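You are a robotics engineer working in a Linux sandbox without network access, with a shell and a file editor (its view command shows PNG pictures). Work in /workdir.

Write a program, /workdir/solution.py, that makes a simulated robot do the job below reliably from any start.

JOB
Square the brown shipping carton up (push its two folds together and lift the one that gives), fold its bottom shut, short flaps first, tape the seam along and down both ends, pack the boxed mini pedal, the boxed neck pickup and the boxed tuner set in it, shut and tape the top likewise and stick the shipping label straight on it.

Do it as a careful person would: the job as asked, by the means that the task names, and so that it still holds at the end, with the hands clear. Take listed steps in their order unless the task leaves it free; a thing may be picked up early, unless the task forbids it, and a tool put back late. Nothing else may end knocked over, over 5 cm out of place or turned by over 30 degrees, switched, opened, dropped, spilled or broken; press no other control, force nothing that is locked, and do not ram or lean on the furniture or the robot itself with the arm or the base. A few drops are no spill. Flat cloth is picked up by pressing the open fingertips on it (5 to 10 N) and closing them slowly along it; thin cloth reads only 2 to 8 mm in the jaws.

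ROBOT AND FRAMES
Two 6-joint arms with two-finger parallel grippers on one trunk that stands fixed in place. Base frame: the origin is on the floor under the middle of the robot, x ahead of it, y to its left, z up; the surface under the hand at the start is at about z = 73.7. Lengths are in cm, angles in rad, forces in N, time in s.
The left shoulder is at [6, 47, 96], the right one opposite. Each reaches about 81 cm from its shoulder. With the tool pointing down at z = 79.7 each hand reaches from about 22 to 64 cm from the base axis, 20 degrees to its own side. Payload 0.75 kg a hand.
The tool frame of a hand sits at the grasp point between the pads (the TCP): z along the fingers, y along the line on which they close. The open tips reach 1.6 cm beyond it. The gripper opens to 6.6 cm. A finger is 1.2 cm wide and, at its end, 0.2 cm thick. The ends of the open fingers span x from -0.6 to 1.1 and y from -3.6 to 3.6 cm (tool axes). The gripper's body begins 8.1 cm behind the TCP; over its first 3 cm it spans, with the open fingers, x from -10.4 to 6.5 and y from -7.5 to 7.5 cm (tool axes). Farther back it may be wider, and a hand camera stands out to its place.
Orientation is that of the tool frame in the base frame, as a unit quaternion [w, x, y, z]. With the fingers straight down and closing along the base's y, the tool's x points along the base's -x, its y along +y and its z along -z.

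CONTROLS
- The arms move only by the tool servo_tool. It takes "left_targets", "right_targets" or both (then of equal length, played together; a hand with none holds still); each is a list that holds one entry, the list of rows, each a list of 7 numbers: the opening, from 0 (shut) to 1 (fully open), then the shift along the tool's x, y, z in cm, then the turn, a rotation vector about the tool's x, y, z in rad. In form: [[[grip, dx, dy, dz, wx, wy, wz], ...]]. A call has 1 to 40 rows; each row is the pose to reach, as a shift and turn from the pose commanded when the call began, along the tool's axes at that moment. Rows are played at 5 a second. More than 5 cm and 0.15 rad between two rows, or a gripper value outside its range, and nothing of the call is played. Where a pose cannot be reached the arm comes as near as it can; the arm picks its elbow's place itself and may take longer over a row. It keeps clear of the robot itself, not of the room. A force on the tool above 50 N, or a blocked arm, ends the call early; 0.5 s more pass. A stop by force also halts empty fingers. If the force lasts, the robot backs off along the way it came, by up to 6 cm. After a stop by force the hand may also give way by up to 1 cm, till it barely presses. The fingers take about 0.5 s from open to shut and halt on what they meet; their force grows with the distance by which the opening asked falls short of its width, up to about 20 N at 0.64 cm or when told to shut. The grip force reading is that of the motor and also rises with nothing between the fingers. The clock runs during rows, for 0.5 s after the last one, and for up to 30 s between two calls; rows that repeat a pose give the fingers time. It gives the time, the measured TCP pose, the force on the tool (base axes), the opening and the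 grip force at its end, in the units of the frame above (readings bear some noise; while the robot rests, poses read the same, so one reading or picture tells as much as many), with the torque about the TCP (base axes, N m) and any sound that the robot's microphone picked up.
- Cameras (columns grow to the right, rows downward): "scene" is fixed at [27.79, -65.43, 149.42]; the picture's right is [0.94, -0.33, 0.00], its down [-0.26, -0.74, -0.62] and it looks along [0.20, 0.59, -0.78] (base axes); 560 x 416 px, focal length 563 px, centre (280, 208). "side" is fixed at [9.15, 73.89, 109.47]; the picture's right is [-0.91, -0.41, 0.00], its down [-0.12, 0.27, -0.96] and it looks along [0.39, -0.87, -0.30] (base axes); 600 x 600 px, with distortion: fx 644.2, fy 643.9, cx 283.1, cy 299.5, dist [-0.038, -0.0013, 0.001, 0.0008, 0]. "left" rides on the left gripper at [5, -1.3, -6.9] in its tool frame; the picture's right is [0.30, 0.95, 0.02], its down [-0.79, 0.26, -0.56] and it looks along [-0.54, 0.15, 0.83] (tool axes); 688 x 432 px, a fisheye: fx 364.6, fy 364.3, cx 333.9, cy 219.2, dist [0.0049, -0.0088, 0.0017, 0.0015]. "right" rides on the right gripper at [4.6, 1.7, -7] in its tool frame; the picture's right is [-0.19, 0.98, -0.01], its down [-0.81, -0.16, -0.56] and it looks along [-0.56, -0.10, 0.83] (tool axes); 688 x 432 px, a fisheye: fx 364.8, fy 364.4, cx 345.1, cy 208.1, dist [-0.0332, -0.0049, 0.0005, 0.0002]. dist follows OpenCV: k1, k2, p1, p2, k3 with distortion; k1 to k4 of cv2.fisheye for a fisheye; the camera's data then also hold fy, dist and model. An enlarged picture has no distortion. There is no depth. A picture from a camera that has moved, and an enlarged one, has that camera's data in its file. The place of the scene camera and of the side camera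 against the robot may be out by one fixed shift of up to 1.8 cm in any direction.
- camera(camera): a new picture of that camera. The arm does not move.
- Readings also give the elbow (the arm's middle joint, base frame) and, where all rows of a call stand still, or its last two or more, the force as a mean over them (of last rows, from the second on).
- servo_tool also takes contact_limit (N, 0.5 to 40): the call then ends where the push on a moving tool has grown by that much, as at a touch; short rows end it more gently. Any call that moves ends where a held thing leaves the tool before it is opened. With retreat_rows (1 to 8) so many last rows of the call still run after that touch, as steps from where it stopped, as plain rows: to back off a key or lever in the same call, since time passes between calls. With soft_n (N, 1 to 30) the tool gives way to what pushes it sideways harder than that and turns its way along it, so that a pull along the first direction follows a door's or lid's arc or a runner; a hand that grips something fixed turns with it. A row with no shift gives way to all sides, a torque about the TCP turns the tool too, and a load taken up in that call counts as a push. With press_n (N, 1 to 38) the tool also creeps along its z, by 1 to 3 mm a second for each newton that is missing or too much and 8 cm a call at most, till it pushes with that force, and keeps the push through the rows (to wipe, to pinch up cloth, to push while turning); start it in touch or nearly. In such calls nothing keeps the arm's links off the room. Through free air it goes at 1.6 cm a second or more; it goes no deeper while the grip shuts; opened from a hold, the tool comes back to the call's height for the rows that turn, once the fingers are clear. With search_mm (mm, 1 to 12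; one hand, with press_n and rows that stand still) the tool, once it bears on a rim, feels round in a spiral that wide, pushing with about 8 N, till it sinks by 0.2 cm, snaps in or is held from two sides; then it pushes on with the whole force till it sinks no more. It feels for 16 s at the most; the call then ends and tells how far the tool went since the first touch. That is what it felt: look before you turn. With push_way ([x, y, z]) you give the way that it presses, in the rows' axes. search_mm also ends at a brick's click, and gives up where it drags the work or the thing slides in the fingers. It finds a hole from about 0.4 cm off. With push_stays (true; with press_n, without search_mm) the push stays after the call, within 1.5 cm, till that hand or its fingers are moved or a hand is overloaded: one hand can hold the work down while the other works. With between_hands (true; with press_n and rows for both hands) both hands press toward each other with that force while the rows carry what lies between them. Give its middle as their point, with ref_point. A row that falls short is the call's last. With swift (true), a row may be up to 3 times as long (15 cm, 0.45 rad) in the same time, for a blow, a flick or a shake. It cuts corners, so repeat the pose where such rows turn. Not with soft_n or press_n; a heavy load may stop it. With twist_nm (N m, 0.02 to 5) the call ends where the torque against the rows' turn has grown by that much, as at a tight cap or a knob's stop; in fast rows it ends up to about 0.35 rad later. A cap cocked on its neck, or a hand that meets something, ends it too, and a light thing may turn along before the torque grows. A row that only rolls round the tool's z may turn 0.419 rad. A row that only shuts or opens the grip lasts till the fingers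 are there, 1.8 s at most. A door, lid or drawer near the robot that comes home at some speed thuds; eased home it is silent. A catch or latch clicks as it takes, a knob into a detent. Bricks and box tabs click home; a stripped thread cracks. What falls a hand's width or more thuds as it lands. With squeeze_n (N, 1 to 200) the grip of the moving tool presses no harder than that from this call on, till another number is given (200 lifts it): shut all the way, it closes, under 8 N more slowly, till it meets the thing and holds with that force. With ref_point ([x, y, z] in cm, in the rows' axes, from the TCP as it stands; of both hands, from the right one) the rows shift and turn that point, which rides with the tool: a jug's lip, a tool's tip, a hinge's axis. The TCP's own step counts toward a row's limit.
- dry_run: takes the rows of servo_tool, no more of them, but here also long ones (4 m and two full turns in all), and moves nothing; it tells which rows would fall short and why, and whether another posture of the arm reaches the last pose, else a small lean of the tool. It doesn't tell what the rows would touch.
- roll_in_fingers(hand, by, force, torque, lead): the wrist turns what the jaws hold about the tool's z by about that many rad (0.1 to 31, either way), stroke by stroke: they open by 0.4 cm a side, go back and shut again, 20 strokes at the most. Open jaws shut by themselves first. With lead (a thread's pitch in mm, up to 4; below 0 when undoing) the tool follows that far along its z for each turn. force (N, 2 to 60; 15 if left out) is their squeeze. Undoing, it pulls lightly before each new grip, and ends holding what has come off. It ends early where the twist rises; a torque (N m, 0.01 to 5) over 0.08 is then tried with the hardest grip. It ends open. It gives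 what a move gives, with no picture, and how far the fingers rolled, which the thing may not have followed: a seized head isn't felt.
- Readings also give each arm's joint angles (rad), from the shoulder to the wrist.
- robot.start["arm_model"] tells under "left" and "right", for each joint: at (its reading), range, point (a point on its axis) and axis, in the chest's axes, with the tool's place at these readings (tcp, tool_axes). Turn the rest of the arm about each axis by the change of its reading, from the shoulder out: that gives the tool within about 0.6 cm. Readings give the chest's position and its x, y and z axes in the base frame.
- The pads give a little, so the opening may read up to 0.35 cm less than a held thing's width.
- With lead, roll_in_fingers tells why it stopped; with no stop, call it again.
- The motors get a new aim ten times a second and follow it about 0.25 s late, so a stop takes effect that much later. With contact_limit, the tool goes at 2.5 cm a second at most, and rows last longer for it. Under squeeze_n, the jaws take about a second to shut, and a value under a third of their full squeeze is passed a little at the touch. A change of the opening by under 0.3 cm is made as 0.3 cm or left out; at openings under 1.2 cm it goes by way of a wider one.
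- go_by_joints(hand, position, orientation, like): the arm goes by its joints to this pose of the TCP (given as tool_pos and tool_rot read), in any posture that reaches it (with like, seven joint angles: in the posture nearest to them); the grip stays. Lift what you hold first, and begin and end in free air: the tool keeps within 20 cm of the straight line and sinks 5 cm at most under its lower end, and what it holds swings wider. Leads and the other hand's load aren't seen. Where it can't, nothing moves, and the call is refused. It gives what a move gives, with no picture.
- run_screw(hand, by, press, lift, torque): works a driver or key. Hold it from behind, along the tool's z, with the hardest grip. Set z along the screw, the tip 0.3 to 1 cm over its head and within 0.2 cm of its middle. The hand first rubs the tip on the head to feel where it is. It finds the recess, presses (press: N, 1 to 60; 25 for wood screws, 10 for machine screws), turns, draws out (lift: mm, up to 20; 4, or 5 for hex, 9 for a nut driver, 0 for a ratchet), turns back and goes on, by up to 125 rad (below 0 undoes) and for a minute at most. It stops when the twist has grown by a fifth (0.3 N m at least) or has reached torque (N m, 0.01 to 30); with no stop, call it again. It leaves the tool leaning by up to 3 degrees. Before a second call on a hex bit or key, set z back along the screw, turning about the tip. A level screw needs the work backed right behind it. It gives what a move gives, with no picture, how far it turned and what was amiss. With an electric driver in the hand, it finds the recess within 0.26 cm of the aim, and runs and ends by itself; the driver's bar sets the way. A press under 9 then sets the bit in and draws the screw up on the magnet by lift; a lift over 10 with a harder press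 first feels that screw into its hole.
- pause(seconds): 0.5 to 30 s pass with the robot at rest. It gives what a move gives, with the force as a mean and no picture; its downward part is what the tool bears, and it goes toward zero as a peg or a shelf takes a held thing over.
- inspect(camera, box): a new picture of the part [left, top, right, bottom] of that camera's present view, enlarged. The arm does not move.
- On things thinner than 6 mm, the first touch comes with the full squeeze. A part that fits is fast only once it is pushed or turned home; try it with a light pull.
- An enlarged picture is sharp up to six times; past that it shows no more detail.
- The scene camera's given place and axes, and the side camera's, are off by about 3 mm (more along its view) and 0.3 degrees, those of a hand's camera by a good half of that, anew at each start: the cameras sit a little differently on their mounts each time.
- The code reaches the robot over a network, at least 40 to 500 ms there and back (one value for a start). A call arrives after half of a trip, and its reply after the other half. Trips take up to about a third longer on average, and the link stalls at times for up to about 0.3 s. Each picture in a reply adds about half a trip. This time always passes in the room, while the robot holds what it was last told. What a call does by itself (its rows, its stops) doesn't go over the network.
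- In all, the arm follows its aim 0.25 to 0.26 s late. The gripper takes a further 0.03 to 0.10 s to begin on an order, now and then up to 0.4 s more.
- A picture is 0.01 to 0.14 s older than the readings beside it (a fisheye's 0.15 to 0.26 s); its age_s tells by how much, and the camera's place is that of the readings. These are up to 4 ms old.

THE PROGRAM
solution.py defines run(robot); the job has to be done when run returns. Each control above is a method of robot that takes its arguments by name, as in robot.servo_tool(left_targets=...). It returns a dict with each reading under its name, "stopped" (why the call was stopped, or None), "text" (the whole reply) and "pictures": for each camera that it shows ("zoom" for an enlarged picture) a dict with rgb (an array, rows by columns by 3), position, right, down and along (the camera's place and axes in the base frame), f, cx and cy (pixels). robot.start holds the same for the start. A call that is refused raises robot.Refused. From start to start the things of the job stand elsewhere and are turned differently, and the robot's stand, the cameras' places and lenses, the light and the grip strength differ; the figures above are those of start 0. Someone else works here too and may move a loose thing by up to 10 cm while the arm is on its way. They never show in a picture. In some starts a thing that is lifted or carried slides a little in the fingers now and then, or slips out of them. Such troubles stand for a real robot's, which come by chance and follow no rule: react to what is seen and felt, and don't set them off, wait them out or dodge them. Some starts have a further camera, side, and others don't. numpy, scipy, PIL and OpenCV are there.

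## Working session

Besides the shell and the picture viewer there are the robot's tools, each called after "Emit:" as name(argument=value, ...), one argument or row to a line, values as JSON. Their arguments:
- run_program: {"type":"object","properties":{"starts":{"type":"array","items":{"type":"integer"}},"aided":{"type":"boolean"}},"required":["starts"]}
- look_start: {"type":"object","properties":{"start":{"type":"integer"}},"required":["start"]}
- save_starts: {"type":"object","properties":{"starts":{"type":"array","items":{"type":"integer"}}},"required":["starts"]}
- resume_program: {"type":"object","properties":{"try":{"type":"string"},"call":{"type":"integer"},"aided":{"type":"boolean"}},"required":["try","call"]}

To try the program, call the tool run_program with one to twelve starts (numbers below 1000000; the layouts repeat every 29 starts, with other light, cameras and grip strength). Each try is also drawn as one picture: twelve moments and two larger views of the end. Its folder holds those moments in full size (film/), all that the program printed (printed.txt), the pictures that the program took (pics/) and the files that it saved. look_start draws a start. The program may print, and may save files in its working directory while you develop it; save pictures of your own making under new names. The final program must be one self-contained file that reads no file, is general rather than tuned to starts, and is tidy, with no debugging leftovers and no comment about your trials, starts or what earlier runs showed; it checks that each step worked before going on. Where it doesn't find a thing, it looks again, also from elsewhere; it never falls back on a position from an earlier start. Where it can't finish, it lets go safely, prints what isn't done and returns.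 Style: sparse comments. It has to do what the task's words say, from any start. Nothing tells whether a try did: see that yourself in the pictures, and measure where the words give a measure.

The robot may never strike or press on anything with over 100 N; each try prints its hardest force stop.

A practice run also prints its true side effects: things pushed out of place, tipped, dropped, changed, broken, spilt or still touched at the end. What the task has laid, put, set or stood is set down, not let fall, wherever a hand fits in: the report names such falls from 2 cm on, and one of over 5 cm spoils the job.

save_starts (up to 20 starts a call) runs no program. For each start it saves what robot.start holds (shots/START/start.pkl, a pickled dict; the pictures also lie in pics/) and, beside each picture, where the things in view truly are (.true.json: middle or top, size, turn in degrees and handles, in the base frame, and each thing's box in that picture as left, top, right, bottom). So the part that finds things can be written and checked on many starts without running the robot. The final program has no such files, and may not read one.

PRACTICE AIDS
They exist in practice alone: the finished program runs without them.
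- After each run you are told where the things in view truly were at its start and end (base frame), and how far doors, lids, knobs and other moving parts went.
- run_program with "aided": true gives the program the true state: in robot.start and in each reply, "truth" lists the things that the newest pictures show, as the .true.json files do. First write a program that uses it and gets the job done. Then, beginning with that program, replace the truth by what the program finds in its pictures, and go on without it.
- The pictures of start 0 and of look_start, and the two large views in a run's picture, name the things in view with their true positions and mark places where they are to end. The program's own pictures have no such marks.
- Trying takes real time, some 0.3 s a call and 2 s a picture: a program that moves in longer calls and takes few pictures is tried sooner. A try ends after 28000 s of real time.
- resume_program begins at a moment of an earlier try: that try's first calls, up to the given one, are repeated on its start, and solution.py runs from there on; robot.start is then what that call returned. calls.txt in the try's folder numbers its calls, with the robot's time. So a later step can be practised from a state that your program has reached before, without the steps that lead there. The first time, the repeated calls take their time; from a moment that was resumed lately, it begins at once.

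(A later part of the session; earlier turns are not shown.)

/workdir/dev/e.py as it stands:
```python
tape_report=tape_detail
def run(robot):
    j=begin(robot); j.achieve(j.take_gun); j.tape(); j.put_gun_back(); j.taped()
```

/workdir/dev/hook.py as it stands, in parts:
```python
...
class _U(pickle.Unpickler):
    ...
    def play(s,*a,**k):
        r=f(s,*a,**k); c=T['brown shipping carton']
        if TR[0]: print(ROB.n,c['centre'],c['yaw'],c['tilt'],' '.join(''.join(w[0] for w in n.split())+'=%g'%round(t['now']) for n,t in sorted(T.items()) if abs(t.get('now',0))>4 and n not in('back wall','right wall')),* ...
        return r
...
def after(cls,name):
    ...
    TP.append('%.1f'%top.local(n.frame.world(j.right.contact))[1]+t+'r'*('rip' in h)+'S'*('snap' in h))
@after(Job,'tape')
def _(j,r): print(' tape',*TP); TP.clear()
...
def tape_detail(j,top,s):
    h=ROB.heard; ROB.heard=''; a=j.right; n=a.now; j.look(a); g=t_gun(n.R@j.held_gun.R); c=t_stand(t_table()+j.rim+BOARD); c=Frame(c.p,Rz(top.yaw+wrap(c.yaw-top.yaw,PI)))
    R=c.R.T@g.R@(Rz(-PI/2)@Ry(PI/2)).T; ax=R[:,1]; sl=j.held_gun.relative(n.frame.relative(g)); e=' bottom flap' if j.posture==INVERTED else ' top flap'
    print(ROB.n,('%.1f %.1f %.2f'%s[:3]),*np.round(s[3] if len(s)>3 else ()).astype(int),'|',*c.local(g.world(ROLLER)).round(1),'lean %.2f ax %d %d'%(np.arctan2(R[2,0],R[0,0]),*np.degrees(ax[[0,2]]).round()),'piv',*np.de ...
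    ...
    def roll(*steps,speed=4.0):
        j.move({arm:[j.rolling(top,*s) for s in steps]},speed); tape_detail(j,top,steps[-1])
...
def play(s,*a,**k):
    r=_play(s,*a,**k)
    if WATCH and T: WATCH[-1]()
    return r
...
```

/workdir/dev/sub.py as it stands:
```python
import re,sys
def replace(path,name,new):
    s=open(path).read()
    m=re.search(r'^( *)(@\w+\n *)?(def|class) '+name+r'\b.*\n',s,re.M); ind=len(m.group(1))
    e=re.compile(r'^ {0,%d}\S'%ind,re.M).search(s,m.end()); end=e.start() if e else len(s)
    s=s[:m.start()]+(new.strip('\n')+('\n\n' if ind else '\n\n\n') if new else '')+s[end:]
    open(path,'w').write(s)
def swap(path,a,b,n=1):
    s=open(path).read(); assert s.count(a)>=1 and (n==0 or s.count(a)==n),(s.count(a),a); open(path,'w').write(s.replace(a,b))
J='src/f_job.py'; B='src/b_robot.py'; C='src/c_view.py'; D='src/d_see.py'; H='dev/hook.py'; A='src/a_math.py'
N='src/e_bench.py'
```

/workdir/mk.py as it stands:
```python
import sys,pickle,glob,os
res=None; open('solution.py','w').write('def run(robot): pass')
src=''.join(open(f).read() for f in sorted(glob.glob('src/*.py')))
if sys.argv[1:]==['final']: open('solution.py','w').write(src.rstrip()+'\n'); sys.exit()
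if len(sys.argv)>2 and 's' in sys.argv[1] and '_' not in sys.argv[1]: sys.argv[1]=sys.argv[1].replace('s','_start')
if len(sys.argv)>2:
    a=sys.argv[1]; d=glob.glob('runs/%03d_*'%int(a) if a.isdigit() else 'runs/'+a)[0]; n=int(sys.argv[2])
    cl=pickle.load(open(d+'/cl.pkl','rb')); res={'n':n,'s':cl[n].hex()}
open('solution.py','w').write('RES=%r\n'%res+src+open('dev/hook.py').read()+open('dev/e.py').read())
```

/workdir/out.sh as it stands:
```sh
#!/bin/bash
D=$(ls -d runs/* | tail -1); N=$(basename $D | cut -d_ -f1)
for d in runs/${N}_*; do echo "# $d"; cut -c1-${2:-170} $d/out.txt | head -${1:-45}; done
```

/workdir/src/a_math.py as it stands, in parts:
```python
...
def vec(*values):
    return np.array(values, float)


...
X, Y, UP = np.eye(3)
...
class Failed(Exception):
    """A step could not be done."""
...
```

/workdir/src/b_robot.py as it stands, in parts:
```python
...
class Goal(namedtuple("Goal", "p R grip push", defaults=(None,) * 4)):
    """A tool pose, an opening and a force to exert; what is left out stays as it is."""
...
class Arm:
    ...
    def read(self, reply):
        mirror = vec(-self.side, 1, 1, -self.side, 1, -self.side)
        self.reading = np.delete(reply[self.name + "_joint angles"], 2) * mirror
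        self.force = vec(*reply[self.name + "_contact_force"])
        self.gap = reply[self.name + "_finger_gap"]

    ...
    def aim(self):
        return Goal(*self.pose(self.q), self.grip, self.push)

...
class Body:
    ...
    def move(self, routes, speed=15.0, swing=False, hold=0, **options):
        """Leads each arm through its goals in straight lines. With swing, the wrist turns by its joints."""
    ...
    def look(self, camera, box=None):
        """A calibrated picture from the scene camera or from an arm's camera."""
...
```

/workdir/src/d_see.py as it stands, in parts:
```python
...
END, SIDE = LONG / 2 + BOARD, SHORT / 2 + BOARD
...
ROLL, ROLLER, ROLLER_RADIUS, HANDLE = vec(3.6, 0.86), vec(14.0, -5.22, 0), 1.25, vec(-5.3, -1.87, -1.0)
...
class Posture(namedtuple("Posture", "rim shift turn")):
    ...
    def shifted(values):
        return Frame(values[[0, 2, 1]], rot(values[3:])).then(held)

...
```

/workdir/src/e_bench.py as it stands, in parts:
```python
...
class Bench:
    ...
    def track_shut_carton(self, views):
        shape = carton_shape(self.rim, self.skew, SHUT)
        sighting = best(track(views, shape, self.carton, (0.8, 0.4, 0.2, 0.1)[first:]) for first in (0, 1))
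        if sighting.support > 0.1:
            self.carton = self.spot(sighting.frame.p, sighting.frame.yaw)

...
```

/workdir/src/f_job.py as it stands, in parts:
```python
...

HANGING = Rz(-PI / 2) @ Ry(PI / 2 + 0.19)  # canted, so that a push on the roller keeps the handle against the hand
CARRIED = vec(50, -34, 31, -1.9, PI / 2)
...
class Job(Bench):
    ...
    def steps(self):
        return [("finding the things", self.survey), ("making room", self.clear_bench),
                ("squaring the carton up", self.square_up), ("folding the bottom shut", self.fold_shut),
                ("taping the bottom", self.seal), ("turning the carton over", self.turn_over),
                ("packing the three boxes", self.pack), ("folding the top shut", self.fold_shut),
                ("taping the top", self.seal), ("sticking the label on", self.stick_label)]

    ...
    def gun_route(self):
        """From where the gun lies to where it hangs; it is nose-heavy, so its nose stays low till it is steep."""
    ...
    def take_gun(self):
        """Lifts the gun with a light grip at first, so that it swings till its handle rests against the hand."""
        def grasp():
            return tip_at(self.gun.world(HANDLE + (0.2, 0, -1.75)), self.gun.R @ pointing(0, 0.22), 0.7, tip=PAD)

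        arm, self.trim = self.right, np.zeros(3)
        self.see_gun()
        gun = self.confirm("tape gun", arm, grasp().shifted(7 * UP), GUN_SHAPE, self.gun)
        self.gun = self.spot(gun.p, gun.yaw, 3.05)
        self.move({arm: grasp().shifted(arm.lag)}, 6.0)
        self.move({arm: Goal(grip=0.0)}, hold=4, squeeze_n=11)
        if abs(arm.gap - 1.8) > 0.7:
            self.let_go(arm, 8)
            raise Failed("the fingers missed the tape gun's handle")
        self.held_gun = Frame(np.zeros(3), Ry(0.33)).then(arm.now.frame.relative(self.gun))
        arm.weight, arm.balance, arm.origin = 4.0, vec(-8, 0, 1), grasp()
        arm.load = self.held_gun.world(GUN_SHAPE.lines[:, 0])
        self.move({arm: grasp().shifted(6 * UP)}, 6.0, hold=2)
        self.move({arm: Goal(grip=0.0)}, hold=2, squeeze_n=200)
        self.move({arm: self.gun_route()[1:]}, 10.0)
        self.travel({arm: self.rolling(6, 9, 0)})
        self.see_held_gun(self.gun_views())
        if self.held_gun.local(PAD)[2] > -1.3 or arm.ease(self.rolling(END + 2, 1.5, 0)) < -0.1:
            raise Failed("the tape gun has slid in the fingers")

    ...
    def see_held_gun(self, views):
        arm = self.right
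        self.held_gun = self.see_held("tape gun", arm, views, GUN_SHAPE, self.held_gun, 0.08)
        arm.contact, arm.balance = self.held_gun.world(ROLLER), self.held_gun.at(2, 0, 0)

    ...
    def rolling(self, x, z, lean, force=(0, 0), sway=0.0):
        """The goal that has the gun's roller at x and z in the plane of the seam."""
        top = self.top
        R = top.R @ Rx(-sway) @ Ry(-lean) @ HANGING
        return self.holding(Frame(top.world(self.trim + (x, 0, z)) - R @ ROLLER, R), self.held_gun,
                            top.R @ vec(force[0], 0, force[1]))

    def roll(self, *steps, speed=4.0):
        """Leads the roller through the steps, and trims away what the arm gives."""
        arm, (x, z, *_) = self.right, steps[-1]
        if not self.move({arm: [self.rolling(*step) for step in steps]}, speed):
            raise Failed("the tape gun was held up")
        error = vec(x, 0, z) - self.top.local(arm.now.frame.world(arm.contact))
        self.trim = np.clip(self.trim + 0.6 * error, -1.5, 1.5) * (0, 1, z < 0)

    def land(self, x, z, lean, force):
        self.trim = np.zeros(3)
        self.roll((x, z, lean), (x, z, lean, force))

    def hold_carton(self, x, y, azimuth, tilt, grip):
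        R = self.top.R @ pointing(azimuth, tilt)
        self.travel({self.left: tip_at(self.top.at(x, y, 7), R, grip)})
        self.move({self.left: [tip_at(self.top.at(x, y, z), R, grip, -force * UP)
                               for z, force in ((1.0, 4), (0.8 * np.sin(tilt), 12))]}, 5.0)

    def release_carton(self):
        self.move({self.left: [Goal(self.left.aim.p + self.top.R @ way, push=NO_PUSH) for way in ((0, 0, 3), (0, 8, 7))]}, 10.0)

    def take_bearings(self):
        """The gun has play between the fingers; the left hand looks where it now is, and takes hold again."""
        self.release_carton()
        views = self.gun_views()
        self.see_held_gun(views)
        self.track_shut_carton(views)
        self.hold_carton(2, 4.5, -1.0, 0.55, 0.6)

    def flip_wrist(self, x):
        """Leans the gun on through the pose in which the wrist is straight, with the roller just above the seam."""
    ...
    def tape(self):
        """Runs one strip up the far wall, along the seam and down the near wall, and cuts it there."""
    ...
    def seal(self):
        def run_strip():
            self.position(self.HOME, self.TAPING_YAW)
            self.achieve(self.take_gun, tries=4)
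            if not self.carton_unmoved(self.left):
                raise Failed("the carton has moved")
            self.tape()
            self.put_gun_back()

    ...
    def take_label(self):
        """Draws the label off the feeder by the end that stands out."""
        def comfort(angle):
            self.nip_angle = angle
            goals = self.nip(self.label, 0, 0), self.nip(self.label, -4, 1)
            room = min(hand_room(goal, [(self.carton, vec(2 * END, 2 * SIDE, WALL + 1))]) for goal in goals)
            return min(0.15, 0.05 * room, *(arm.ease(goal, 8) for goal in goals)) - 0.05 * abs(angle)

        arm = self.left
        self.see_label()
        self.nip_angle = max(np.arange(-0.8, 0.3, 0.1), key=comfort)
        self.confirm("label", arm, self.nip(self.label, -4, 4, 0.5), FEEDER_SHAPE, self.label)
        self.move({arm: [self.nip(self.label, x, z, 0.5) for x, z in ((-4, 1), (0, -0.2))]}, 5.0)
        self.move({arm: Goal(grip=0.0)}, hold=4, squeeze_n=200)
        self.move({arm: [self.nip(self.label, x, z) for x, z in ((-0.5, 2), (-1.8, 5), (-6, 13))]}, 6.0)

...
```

```bash
cd /workdir && ./out.sh 70 200
```

```text
# runs/111_start19
 see gun 449 [0.41, 0.27] [-0.  0. -0.] 0.3
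 confirm [0.32] [-0.   0.3  0.1] -1.6
Setback: the tape gun was not seen in the hand
   at 462 [0.03] l lag=[0.2 0.1 0.2] F=[  8. -12.   6.] r lag=[-0.1  0.  -0.8] F=[0. 1. 4.] [6.59, 0.0]
 see gun 465 [0.42] [-0.   0.1  0.1] 0.1
 confirm [0.35] [-0.   0.1  0.1] -0.0
Setback: the tape gun was not seen in the hand
   at 478 [0.03] l lag=[0.2 0.3 0. ] F=[  9. -13.   6.] r lag=[ 0.1 -0.1 -0.6] F=[ 2. -1.  4.] [6.59, 0.0]
 see gun 481 [0.42] [-0.  0.  0.] 0.2
 confirm [0.32] [-0.1  0.2  0. ] -1.6
Setback: the tape gun was not seen in the hand
   at 494 [0.04] l lag=[-0.1  0.3  0.2] F=[ 4. -8.  1.] r lag=[-0.  -0.3 -1.2] F=[-2.  0.  2.] [6.59, 0.0]
```

```bash
cd /workdir && python3 - <<'E'
exec(open('dev/sub.py').read())
swap(J,"PI / 2 + 0.19","PI / 2 + 0.17")
swap(J,"hold=4, squeeze_n=11)","hold=4, squeeze_n=200)")
swap(J,'''        self.move({arm: grasp().shifted(6 * UP)}, 6.0, hold=2)
        self.move({arm: Goal(grip=0.0)}, hold=2, squeeze_n=200)
        self.move({arm: self.gun_route()[1:]}, 10.0)
''','''        self.move({arm: self.gun_route()}, 10.0)
        if arm.gap < 1:
            raise Failed("the tape gun slipped out of the fingers")
''')
swap(J,'"""Lifts the gun with a light grip at first, so that it swings till its handle rests against the hand."""','"""Lifts the gun by its handle, about which it may swing down a little."""')
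E
python3 mk.py 107s19 447
```

```text
(no output)
```

Emit:
resume_program(
  try="107_start19",
  call=447,
  aided=true,
)

```text
start 19: the program ran to its end; ended at 1004 s after 99 calls; force stops 0; side effects: none; picture: runs/112_start19/film.png
truly, at the start (base frame, cm): brown shipping carton middle [45.7, -3.4, 73.9], turned -83.0 degrees; boxed mini pedal middle [49.0, 23.1, 75.8], turned 107.0 degrees; brown shipping carton inside top [41.3, -3.9, 82.5], turned -83.0 degrees; boxed neck pickup middle [38.2, 17.3, 75.5], turned 72.0 degrees; boxed tuner set middle [62.6, 8.5, 75.6], turned -95.0 degrees; shipping label middle [59.7, 23.0, 81.2], turned -83.0 degrees; power plug middle [42.9, 38.5, 74.2], turned -83.0 degrees; power lead middle [32.5, 39.8, 73.9]; power plug middle [42.3, 43.6, 74.2], turned -83.0 degrees; brown shipping carton back bottom flap middle [38.4, -21.4, 74.8], turned to 0.0 degrees (shut 90.0, open 0.0); brown shipping carton front bottom flap middle [36.4, -4.5, 73.9], turned to 0.0 degrees (shut 90.0, open 0.0); label feeder middle [62.3, 23.3, 77.4], turned -83.0 degrees; brown shipping carton left bottom flap middle [36.4, -1.0, 74.5], turned to 0.0 degrees (shut 90.0, open 0.0); patch plug middle [39.8, 47.6, 74.4], turned -106.0 degrees; brown shipping carton right bottom flap middle [39.2, -24.8, 74.2], turned to -0.0 degrees (shut 90.0, open 0.0); brown shipping carton back wall middle [47.8, -20.3, 74.8], turned to 178.0 degrees (shut 90.0, open 0.0)
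truly, at the end (base frame, cm): brown shipping carton middle [37.8, -14.3, 78.9], turned 151.0 degrees; shipping label middle [59.7, 23.0, 81.2], turned -83.0 degrees; brown shipping carton right top flap middle [35.0, -2.6, 83.6], turned to 90.0 degrees (shut 90.0, open 0.0); brown shipping carton left top flap middle [48.6, -10.6, 83.6], turned to 90.0 degrees (shut 90.0, open 0.0); brown shipping carton left wall middle [52.4, -12.6, 78.9], turned to 87.8 degrees (shut 90.0, open 0.0); brown shipping carton right wall middle [31.2, -0.6, 78.9], turned to 87.8 degrees (shut 90.0, open 0.0); brown shipping carton back top flap middle [43.7, -2.7, 84.0], turned to 90.3 degrees (shut 90.0, open 0.0); brown shipping carton front top flap middle [40.0, -10.6, 84.0], turned to 90.2 degrees (shut 90.0, open 0.0); red tape gun middle [55.7, -45.0, 76.6], turned 37.0 degrees; brown shipping carton back wall middle [45.8, 1.1, 78.9], turned to 92.2 degrees (shut 90.0, open 0.0); brown shipping carton front bottom flap middle [40.0, -10.6, 73.9], turned to 90.0 degrees (shut 90.0, open 0.0); leaflet middle [84.7, -10.3, 86.9], turned -83.0 degrees; power lead middle [32.5, 39.8, 73.9]; power plug middle [42.9, 38.5, 74.2], turned -83.0 degrees
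truly, parts that move: brown shipping carton back bottom flap turns from 90 (shut) to 0 (open) degrees: 0 at the start, 0 to 0 on the way, 0 at the end; brown shipping carton front bottom flap turns from 90 (shut) to 0 (open) degrees: 0 at the start, 0 to 90 on the way, 90 at the end; brown shipping carton left bottom flap turns from 90 (shut) to 0 (open) degrees: 0 at the start, 0 to 89.7 on the way, 89.7 at the end; brown shipping carton right bottom flap turns from 90 (shut) to 0 (open) degrees: -0 at the start, -0 to -0 on the way, -0 at the end; brown shipping carton back wall turns from 90 (shut) to 0 (open) degrees: 178 at the start, 92.2 to 178 on the way, 92.2 at the end; brown shipping carton front top flap turns from 90 (shut) to 0 (open) degrees: 50.8 at the start, 50.8 to 90.3 on the way, 90.2 at the end; brown shipping carton back top flap turns from 90 (shut) to 0 (open) degrees: 47.5 at the start, 47.5 to 90.3 on the way, 90.3 at the end; brown shipping carton right top flap turns from 90 (shut) to 0 (open) degrees: 88.9 at the start, 88.9 to 90 on the way, 90 at the end
```

```bash
cd /workdir && ./out.sh 70 200
```

```text
# runs/112_start19
 see gun 449 [0.41, 0.27] [-0.  0. -0.] 0.3
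 confirm [0.3] [-0.1  0.2  0.1] -1.4
 held [0.37] [-0.3  0.3 -0.3] [ 0.06  0.01 -0.03]
   roller err [0.15 0.03 0.21] piv 0.56 pad -3.3
 track [0.53] [-0.3  0. ]
465 14.6 -4.1 -0.10 | 14.9 0.2 -4.1 lean -0.11 ax 2 9 piv 1 0 -1 c -0.3 0.0 
467 11.2 -4.1 -0.10 -5 0 | 13.2 0.1 -5.2 lean -0.02 ax 0 9 piv 0 0 3 c -0.3 0.0 r
469 11.2 -2.5 -0.10 -5 1 | 13.1 0.5 -3.4 lean -0.02 ax 0 9 piv 0 0 3 c -0.3 0.0 r
471 11.2 -0.8 -0.10 -5 1 | 13.2 0.4 -1.5 lean -0.01 ax -2 9 piv -2 0 3 c -0.3 0.0 r
473 10.4 2.5 0.00 | 11.6 0.2 2.3 lean 0.04 ax -1 9 piv -1 0 2 c -0.3 0.0 
 held [0.27] [-0.   0.7  0.4] [-0.02 -0.   -0.09]
   roller err [0.45 0.99 0.29] piv 0.56 pad -3.0
477 11.3 1.2 0.00 0 -8 | 10.6 0.2 1.1 lean -0.05 ax 2 10 piv 1 1 -2 c -0.3 0.0 r
479 8.0 1.2 0.00 -1 -8 | 6.9 0.4 1.1 lean -0.06 ax 1 10 piv 0 1 -3 c -0.3 0.0 r
481 3.5 1.2 0.00 -1 -8 | 2.3 0.1 1.2 lean -0.07 ax 2 9 piv 1 0 -3 c -0.3 0.0 r
486 -1.0 1.2 0.00 -1 -8 | -2.3 -0.1 1.0 lean -0.06 ax -3 9 piv -3 0 -3 c -0.3 0.0 rr
488 -7.0 1.2 0.00 -1 -8 | -8.4 0.1 1.1 lean -0.08 ax 3 9 piv 2 0 -3 c -0.3 0.0 rr
490 -7.0 1.9 -0.05 0 0 | -7.8 0.6 2.1 lean -0.11 ax 4 8 piv 3 1 -3 c -0.3 0.0 
493 -7.0 1.9 0.60 | -8.0 0.3 1.6 lean 0.54 ax -5 8 piv 0 0 -3 c -0.3 0.0 
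 held [0.4] [-0.1 -0.6 -0.3] [0.01 0.01 0.04]
   roller err [0.3  0.16 0.04] piv 0.57 pad -3.3
 track [0.31] [0.2 0.1]
502 -6.0 1.2 0.60 0 -8 | -6.1 0.1 0.8 lean 0.60 ax -6 7 piv 0 -1 -1 c 0.2 0.1 r
504 -11.5 1.2 0.60 -1 -8 | -13.7 -0.2 -0.2 lean 0.53 ax -5 7 piv -1 -1 -1 c 0.2 0.1 r
506 -14.3 -0.6 1.10 | -14.6 0.3 -0.9 lean 1.08 ax -8 4 piv 0 -1 -1 c 0.2 0.1 
508 -13.1 -0.6 1.10 | -15.1 0.3 -2.5 lean 0.96 ax -6 6 piv 2 -1 -7 c 0.2 0.1 r
 held [0.38] [-0.2 -0.6  0.1] [ 0.03 -0.03  0.11]
   roller err [ 0.17 -0.06  0.28] piv 0.54 pad -3.0
 track [0.24] [ 0.3 -0. ]
517 -14.1 -0.5 1.10 | -14.6 0.4 -0.6 lean 1.07 ax -9 5 piv 0 1 0 c 0.3 -0.0 
519 -12.6 -0.5 1.10 6 0 | -13.9 -2.4 -2.7 lean 1.00 ax 5 8 piv 10 -10 -4 c 0.3 -0.0 r
521 -12.6 -2.2 1.10 6 -1 | -14.0 -2.3 -3.5 lean 0.99 ax 6 9 piv 10 -10 -4 c 0.3 -0.0 
523 -12.6 -4.0 1.10 6 -1 | -14.0 -2.4 -5.7 lean 1.00 ax 6 9 piv 11 -10 -4 c 0.3 -0.0 
525 -13.1 -4.0 0.90 6 0 | -14.1 -2.5 -5.6 lean 0.82 ax 8 7 piv 10 -10 -4 c 0.3 -0.0 
527 -13.1 -4.0 0.80 6 0 | -14.2 -2.6 -5.3 lean 0.72 ax 9 6 piv 11 -10 -4 c 0.3 -0.0 S
529 -15.6 4.0 0.80 | -16.9 -2.0 3.4 lean 0.74 ax 8 7 piv 11 -10 -2 c 0.3 -0.0 
 tape
 see up 543 [0.36] [41.7 -6.6] -0.51 [90. 90. 90. 90.] -2.4 ([90, 90, 90, 90], '[-0.1  0.   0. ] 0.1')
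 taped True [0.67] [(7.0), (4.4)]
```

```bash
cd /workdir && python3 - <<'E'
exec(open('dev/sub.py').read())
swap(J,'''        """Leads the roller through the steps, and trims away what the arm gives."""
        arm, (x, z, *_) = self.right, steps[-1]
''','''        """Leads the roller through the steps, and trims away what the arm gives."""
        arm, (x, z, *_), self.body.heard = self.right, steps[-1], ""
''')
replace(J,'tape','''    def tape_far_end(self):
        """Starts the strip low on the far wall and takes it up and over the edge."""
        r, wall = ROLLER_RADIUS, END + ROLLER_RADIUS
        self.hold_carton(-3, 0, -0.3, 0.6, 1.0)
        self.track_shut_carton([self.look(self.left)])
        self.roll((END, 3.5, 0), (wall + 1.5, 1.5, 0), (wall + 1, -4.6, -0.1), speed=8.0)
        self.land(wall - 2.4, -4.6, -0.1, (-5, 0))
        for z in (-2.7, -0.8):
            self.roll((wall - 2.4, z, -0.1, (-5, 1)))
        self.roll((wall - 0.5, -0.8, -0.1), (wall - 0.5, r + 1.3, 0), (END - 2, r + 1.3, 0))

    def tape_seam(self):
        """Rolls along the seam; where no tape is heard to leave the roll, the gun has swung aside."""
        r = ROLLER_RADIUS
        self.see_held_gun([self.look(self.left), self.look("scene")])
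        self.land(END - 1.1, r, 0, (0, -8))
        for x in (8, 3.5):
            self.roll((x, r, 0, (-1, -8)))
        self.hold_carton(6, 5, -1.3, 1.1, 0.4)
        for x in (-1, -7):
            self.roll((x, r, 0, (-1, -8)))
        self.flip_wrist(-7)
        for force in (6, 5, 8):
            self.take_bearings()
            self.roll((-6, r + 0.7, 0.6))
            self.land(-6, r, 0.6, (0, -force))
            self.roll((0.9 - END, r, 0.6, (-0.5, -force)))
            if "rip" in self.body.heard:
                return
            self.roll((0.9 - END, r + 1.5, 0.6), (-7, r + 1, 0.6))

    def tape_near_end(self):
        """Takes the strip over the edge and down the near wall; a first touch takes up the gun's play."""
        r, wall = ROLLER_RADIUS, END + ROLLER_RADIUS
        self.roll((0.9 - END, r + 1, 0.6), (-END, r + 1, 1.1), (-wall - 0.7, r, 1.1), (-wall - 0.7, -0.6, 1.1))
        self.roll((1.5 - wall, -0.6, 1.1, (3.5, 0)))
        for force in (4.5, 5.5, 6.5):
            self.roll((0.5 - wall, -0.6, 1.1))
            self.take_bearings()
            self.roll((-wall - 0.5, -0.5, 1.1))
            self.land(1 - wall, -0.5, 1.1, (force, 0))
            for z in (-2.2, -4.3):
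                self.roll((1 - wall, z, 1.1, (force, -1)))
            if "rip" in self.body.heard:
                return

    def cut_tape(self):
        """Tilts the gun till its blade snaps the strip."""
        wall = END + ROLLER_RADIUS
        for lean in (0.9, 0.8, 0.7, 0.6):
            self.roll((0.5 - wall, -4.2, lean, (6, 0)))
            if "snap" in self.body.heard:
                break
        self.roll((-wall - 1, -3.5, 0.8), (-wall - 2, 4, 0.8))
        self.release_carton()
        self.move({self.left: Goal(self.left.aim.p + vec(0, 10, 4)), self.right: self.rolling(-12, 8, 0.7)})
''')
swap(J,'''            self.tape()
''','''            self.tape_far_end()
            self.tape_seam()
            self.tape_near_end()
            self.cut_tape()
''')
swap(H,"@after(Job,'tape')","@after(Job,'cut_tape')")
E
cat > dev/e.py <<'E'
tape_report=lambda j,top,s: s[0]<-5 and tape_detail(j,top,s)
run=go
E
python3 mk.py 107s19 447
```

```text
(no output)
```

Emit:
resume_program(
  try="107_start19",
  call=447,
  aided=true,
)

```text
start 19: the program ran to its end; ended at 1080 s after 130 calls; force stops 0; side effects: none; picture: runs/113_start19/film.png
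truly, at the start (base frame, cm): brown shipping carton middle [45.7, -3.4, 73.9], turned -83.0 degrees; boxed mini pedal middle [49.0, 23.1, 75.8], turned 107.0 degrees; brown shipping carton inside top [41.3, -3.9, 82.5], turned -83.0 degrees; boxed neck pickup middle [38.2, 17.3, 75.5], turned 72.0 degrees; boxed tuner set middle [62.6, 8.5, 75.6], turned -95.0 degrees; shipping label middle [59.7, 23.0, 81.2], turned -83.0 degrees; power plug middle [42.9, 38.5, 74.2], turned -83.0 degrees; power lead middle [32.5, 39.8, 73.9]; power plug middle [42.3, 43.6, 74.2], turned -83.0 degrees; brown shipping carton back bottom flap middle [38.4, -21.4, 74.8], turned to 0.0 degrees (shut 90.0, open 0.0); brown shipping carton front bottom flap middle [36.4, -4.5, 73.9], turned to 0.0 degrees (shut 90.0, open 0.0); label feeder middle [62.3, 23.3, 77.4], turned -83.0 degrees; brown shipping carton left bottom flap middle [36.4, -1.0, 74.5], turned to 0.0 degrees (shut 90.0, open 0.0); patch plug middle [39.8, 47.6, 74.4], turned -106.0 degrees; brown shipping carton right bottom flap middle [39.2, -24.8, 74.2], turned to -0.0 degrees (shut 90.0, open 0.0); brown shipping carton back wall middle [47.8, -20.3, 74.8], turned to 178.0 degrees (shut 90.0, open 0.0)
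truly, at the end (base frame, cm): brown shipping carton middle [37.8, -14.3, 78.9], turned 151.0 degrees; shipping label middle [43.8, -2.8, 84.2], turned -120.0 degrees; power lead middle [32.5, 39.8, 73.9]; brown shipping carton front top flap middle [39.9, -10.6, 84.0], turned to 90.2 degrees (shut 90.0, open 0.0); power plug middle [42.9, 38.5, 74.2], turned -83.0 degrees; power plug middle [42.3, 43.6, 74.2], turned -83.0 degrees; patch plug middle [39.8, 47.6, 74.4], turned -106.0 degrees; brown shipping carton left top flap middle [48.6, -10.6, 83.6], turned to 90.0 degrees (shut 90.0, open 0.0); patch lead middle [30.6, 53.7, 74.1]; brown shipping carton right top flap middle [35.0, -2.6, 83.6], turned to 90.0 degrees (shut 90.0, open 0.0); brown shipping carton back top flap middle [43.7, -2.7, 84.0], turned to 90.3 degrees (shut 90.0, open 0.0); patch plug middle [41.2, 57.6, 74.4], turned -84.0 degrees; brown shipping carton front bottom flap middle [39.9, -10.6, 73.9], turned to 90.0 degrees (shut 90.0, open 0.0); brown shipping carton left wall middle [52.4, -12.6, 78.9], turned to 87.8 degrees (shut 90.0, open 0.0); red tape gun middle [56.0, -45.2, 76.6], turned 34.0 degrees; brown shipping carton right wall middle [31.2, -0.6, 78.9], turned to 87.8 degrees (shut 90.0, open 0.0)
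truly, parts that move: brown shipping carton back bottom flap turns from 90 (shut) to 0 (open) degrees: 0 at the start, 0 to 90 on the way, 90 at the end; brown shipping carton front bottom flap turns from 90 (shut) to 0 (open) degrees: 0 at the start, 0 to 90 on the way, 90 at the end; brown shipping carton left bottom flap turns from 90 (shut) to 0 (open) degrees: 0 at the start, 0 to 89.7 on the way, 89.7 at the end; brown shipping carton right bottom flap turns from 90 (shut) to 0 (open) degrees: -0 at the start, -0 to -0 on the way, -0 at the end; brown shipping carton back wall turns from 90 (shut) to 0 (open) degrees: 178 at the start, 92.2 to 178 on the way, 92.2 at the end; brown shipping carton front top flap turns from 90 (shut) to 0 (open) degrees: 50.8 at the start, 50.8 to 90.3 on the way, 90.2 at the end; brown shipping carton back top flap turns from 90 (shut) to 0 (open) degrees: 47.5 at the start, 47.5 to 90.3 on the way, 90.3 at the end; brown shipping carton right top flap turns from 90 (shut) to 0 (open) degrees: 88.9 at the start, 88.9 to 90 on the way, 90 at the end
```

```bash
cd /workdir && ./out.sh 70 200
```

```text
# runs/113_start19
 see gun 449 [0.41, 0.27] [-0.  0. -0.] 0.3
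 confirm [0.32] [-0.   0.3  0.1] -1.6
 held [0.37] [ 0.  -0.1 -0.1] [ 0.09  0.04 -0.06]
   roller err [ 0.07 -0.01 -0.03] piv 0.58 pad -3.1
 see unmoved True 0.48 0.46
 track [0.51] [-0.3  0. ]
 held [0.31] [-0.1  1.   0.4] [-0.03 -0.   -0.11]
   roller err [0.52 1.32 0.39] piv 0.58 pad -2.9
481 -7.0 1.2 0.00 -1 -8 | -8.7 0.8 1.2 lean -0.11 ax 8 10 piv 7 1 -4 c -0.3 0.0 rrrrrrrrrrS
483 -7.0 1.9 -0.06 0 0 | -7.9 0.8 2.2 lean -0.13 ax 3 10 piv 2 1 -4 c -0.3 0.0 
486 -7.0 1.9 0.60 | -8.9 0.7 1.5 lean 0.52 ax -4 10 piv 1 1 -4 c -0.3 0.0 
 held [0.42] [ 0.  -0.7 -0.2] [0.   0.02 0.06]
   roller err [0.25 0.1  0.24] piv 0.59 pad -3.0
 track [0.28] [-0.1  0.1]
495 -6.0 1.9 0.60 | -6.4 0.2 1.6 lean 0.57 ax -4 8 piv 0 -1 -1 c -0.1 0.1 
497 -6.0 1.2 0.60 0 -6 | -6.2 0.2 0.7 lean 0.58 ax -4 7 piv 0 -1 -1 c -0.1 0.1 r
499 -11.5 1.2 0.60 0 -6 | -11.6 0.2 0.9 lean 0.58 ax -5 7 piv -1 0 -1 c -0.1 0.1 r
501 -14.3 -0.6 1.10 | -14.3 0.1 -0.9 lean 1.08 ax -7 4 piv 0 -1 -1 c -0.1 0.1 
503 -12.1 -0.6 1.10 4 0 | -13.8 -1.1 -3.7 lean 0.93 ax 2 7 piv 7 -7 -8 c -0.1 0.1 r
505 -13.1 -0.6 1.10 | -15.1 -1.2 -2.9 lean 0.94 ax 2 7 piv 7 -6 -8 c -0.1 0.1 
 held [0.34] [-0.4 -0.7 -0.5] [-0.02 -0.14  0.16]
   roller err [0.14 0.01 0.53] piv 0.46 pad -2.8
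 track [0.26] [ 0.4 -0. ]
514 -14.1 -0.5 1.10 | -14.9 0.3 -1.0 lean 1.07 ax -8 6 piv 2 1 -1 c 0.4 -0.0 
516 -12.6 -0.5 1.10 4 0 | -14.1 0.5 -1.7 lean 1.05 ax -9 6 piv 1 1 -1 c 0.4 -0.0 r
518 -12.6 -2.2 1.10 4 -1 | -13.8 -0.8 -3.1 lean 1.03 ax -2 8 piv 6 -4 -2 c 0.4 -0.0 r
520 -12.6 -4.3 1.10 4 -1 | -13.8 -0.9 -5.2 lean 1.04 ax -2 8 piv 6 -4 -1 c 0.4 -0.0 r
522 -13.1 -4.2 0.90 6 0 | -13.9 -0.8 -5.3 lean 0.84 ax -1 8 piv 6 -4 -3 c 0.4 -0.0 
524 -13.1 -4.2 0.80 6 0 | -13.8 -0.9 -5.0 lean 0.74 ax 1 8 piv 7 -4 -3 c 0.4 -0.0 
526 -13.1 -4.2 0.70 6 0 | -14.0 -0.9 -4.9 lean 0.65 ax 1 8 piv 7 -4 -3 c 0.4 -0.0 S
528 -15.6 4.0 0.80 | -17.3 -0.6 3.1 lean 0.71 ax 0 8 piv 6 -4 -4 c 0.4 -0.0 
 tape
 see up 542 [0.37] [41.7 -6.5] -0.51 [90. 90. 90. 90.] -2.7 ([90, 90, 90, 90], '[-0.1  0.1  0. ] 0.2')
 taped True [0.64] [(7.0), (7.0)]
== mark taping the top 545 t 1009.1
 see label 547 [0.53] [-0.2 -0.1 -0.2] -0.0
 confirm [0.43] [-0.   0.1  0.2] -0.3
 see unmoved True 0.41 0.39
 held [0.46] [-0.3 -0.1 -0.2] [-0.03  0.    0.01]
 see up 576 [0.36] [41.7 -6.6] -0.51 [90. 90. 90. 90.] -2.3 ([90, 90, 90, 90], '[-0.1  0.   0. ] 0.2')
== mark sticking the label on 576 t 1074.2
 labelled [0.54]
label [-0.13  4.29 10.59] -0.5
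```

```bash
cd /workdir && wc -l src/*.py && cat dev/e.py && cat mk.py && cat out.sh brief.sh && ls
```

```text
   90 src/a_math.py
  272 src/b_robot.py
  188 src/c_view.py
  290 src/d_see.py
  198 src/e_bench.py
  816 src/f_job.py
 1854 total
tape_report=lambda j,top,s: s[0]<-5 and tape_detail(j,top,s)
run=go
import sys,pickle,glob,os
res=None; open('solution.py','w').write('def run(robot): pass')
src=''.join(open(f).read() for f in sorted(glob.glob('src/*.py')))
if sys.argv[1:]==['final']: open('solution.py','w').write(src.rstrip()+'\n'); sys.exit()
if len(sys.argv)>2 and 's' in sys.argv[1] and '_' not in sys.argv[1]: sys.argv[1]=sys.argv[1].replace('s','_start')
if len(sys.argv)>2:
    a=sys.argv[1]; d=glob.glob('runs/%03d_*'%int(a) if a.isdigit() else 'runs/'+a)[0]; n=int(sys.argv[2])
    cl=pickle.load(open(d+'/cl.pkl','rb')); res={'n':n,'s':cl[n].hex()}
open('solution.py','w').write('RES=%r\n'%res+src+open('dev/hook.py').read()+open('dev/e.py').read())
#!/bin/bash
D=$(ls -d runs/* | tail -1); N=$(basename $D | cut -d_ -f1)
for d in runs/${N}_*; do echo "# $d"; cut -c1-${2:-170} $d/out.txt | head -${1:-45}; done
#!/bin/bash
N=${1:-$(basename $(ls -d runs/* | tail -1) | cut -d_ -f1)}
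for d in runs/${N}_*; do echo "# $d $(grep '== mark' $d/out.txt | awk '{printf "%s ",$(NF-2)}')"; grep -vE '^(== mark| see| confirm| held|   roller|  edge|  table|stock True| crease True| tape$| tape | w | track|[0-9]+ )' $d/out.txt | cut -c1-150 | head -${2:-22}; done
brief.sh
dev
last.sh
m.png
m1.png
mk.py
old
out.sh
out.txt
pics
runs
shots
show.py
solution.py
src
start0
tail.sh
```

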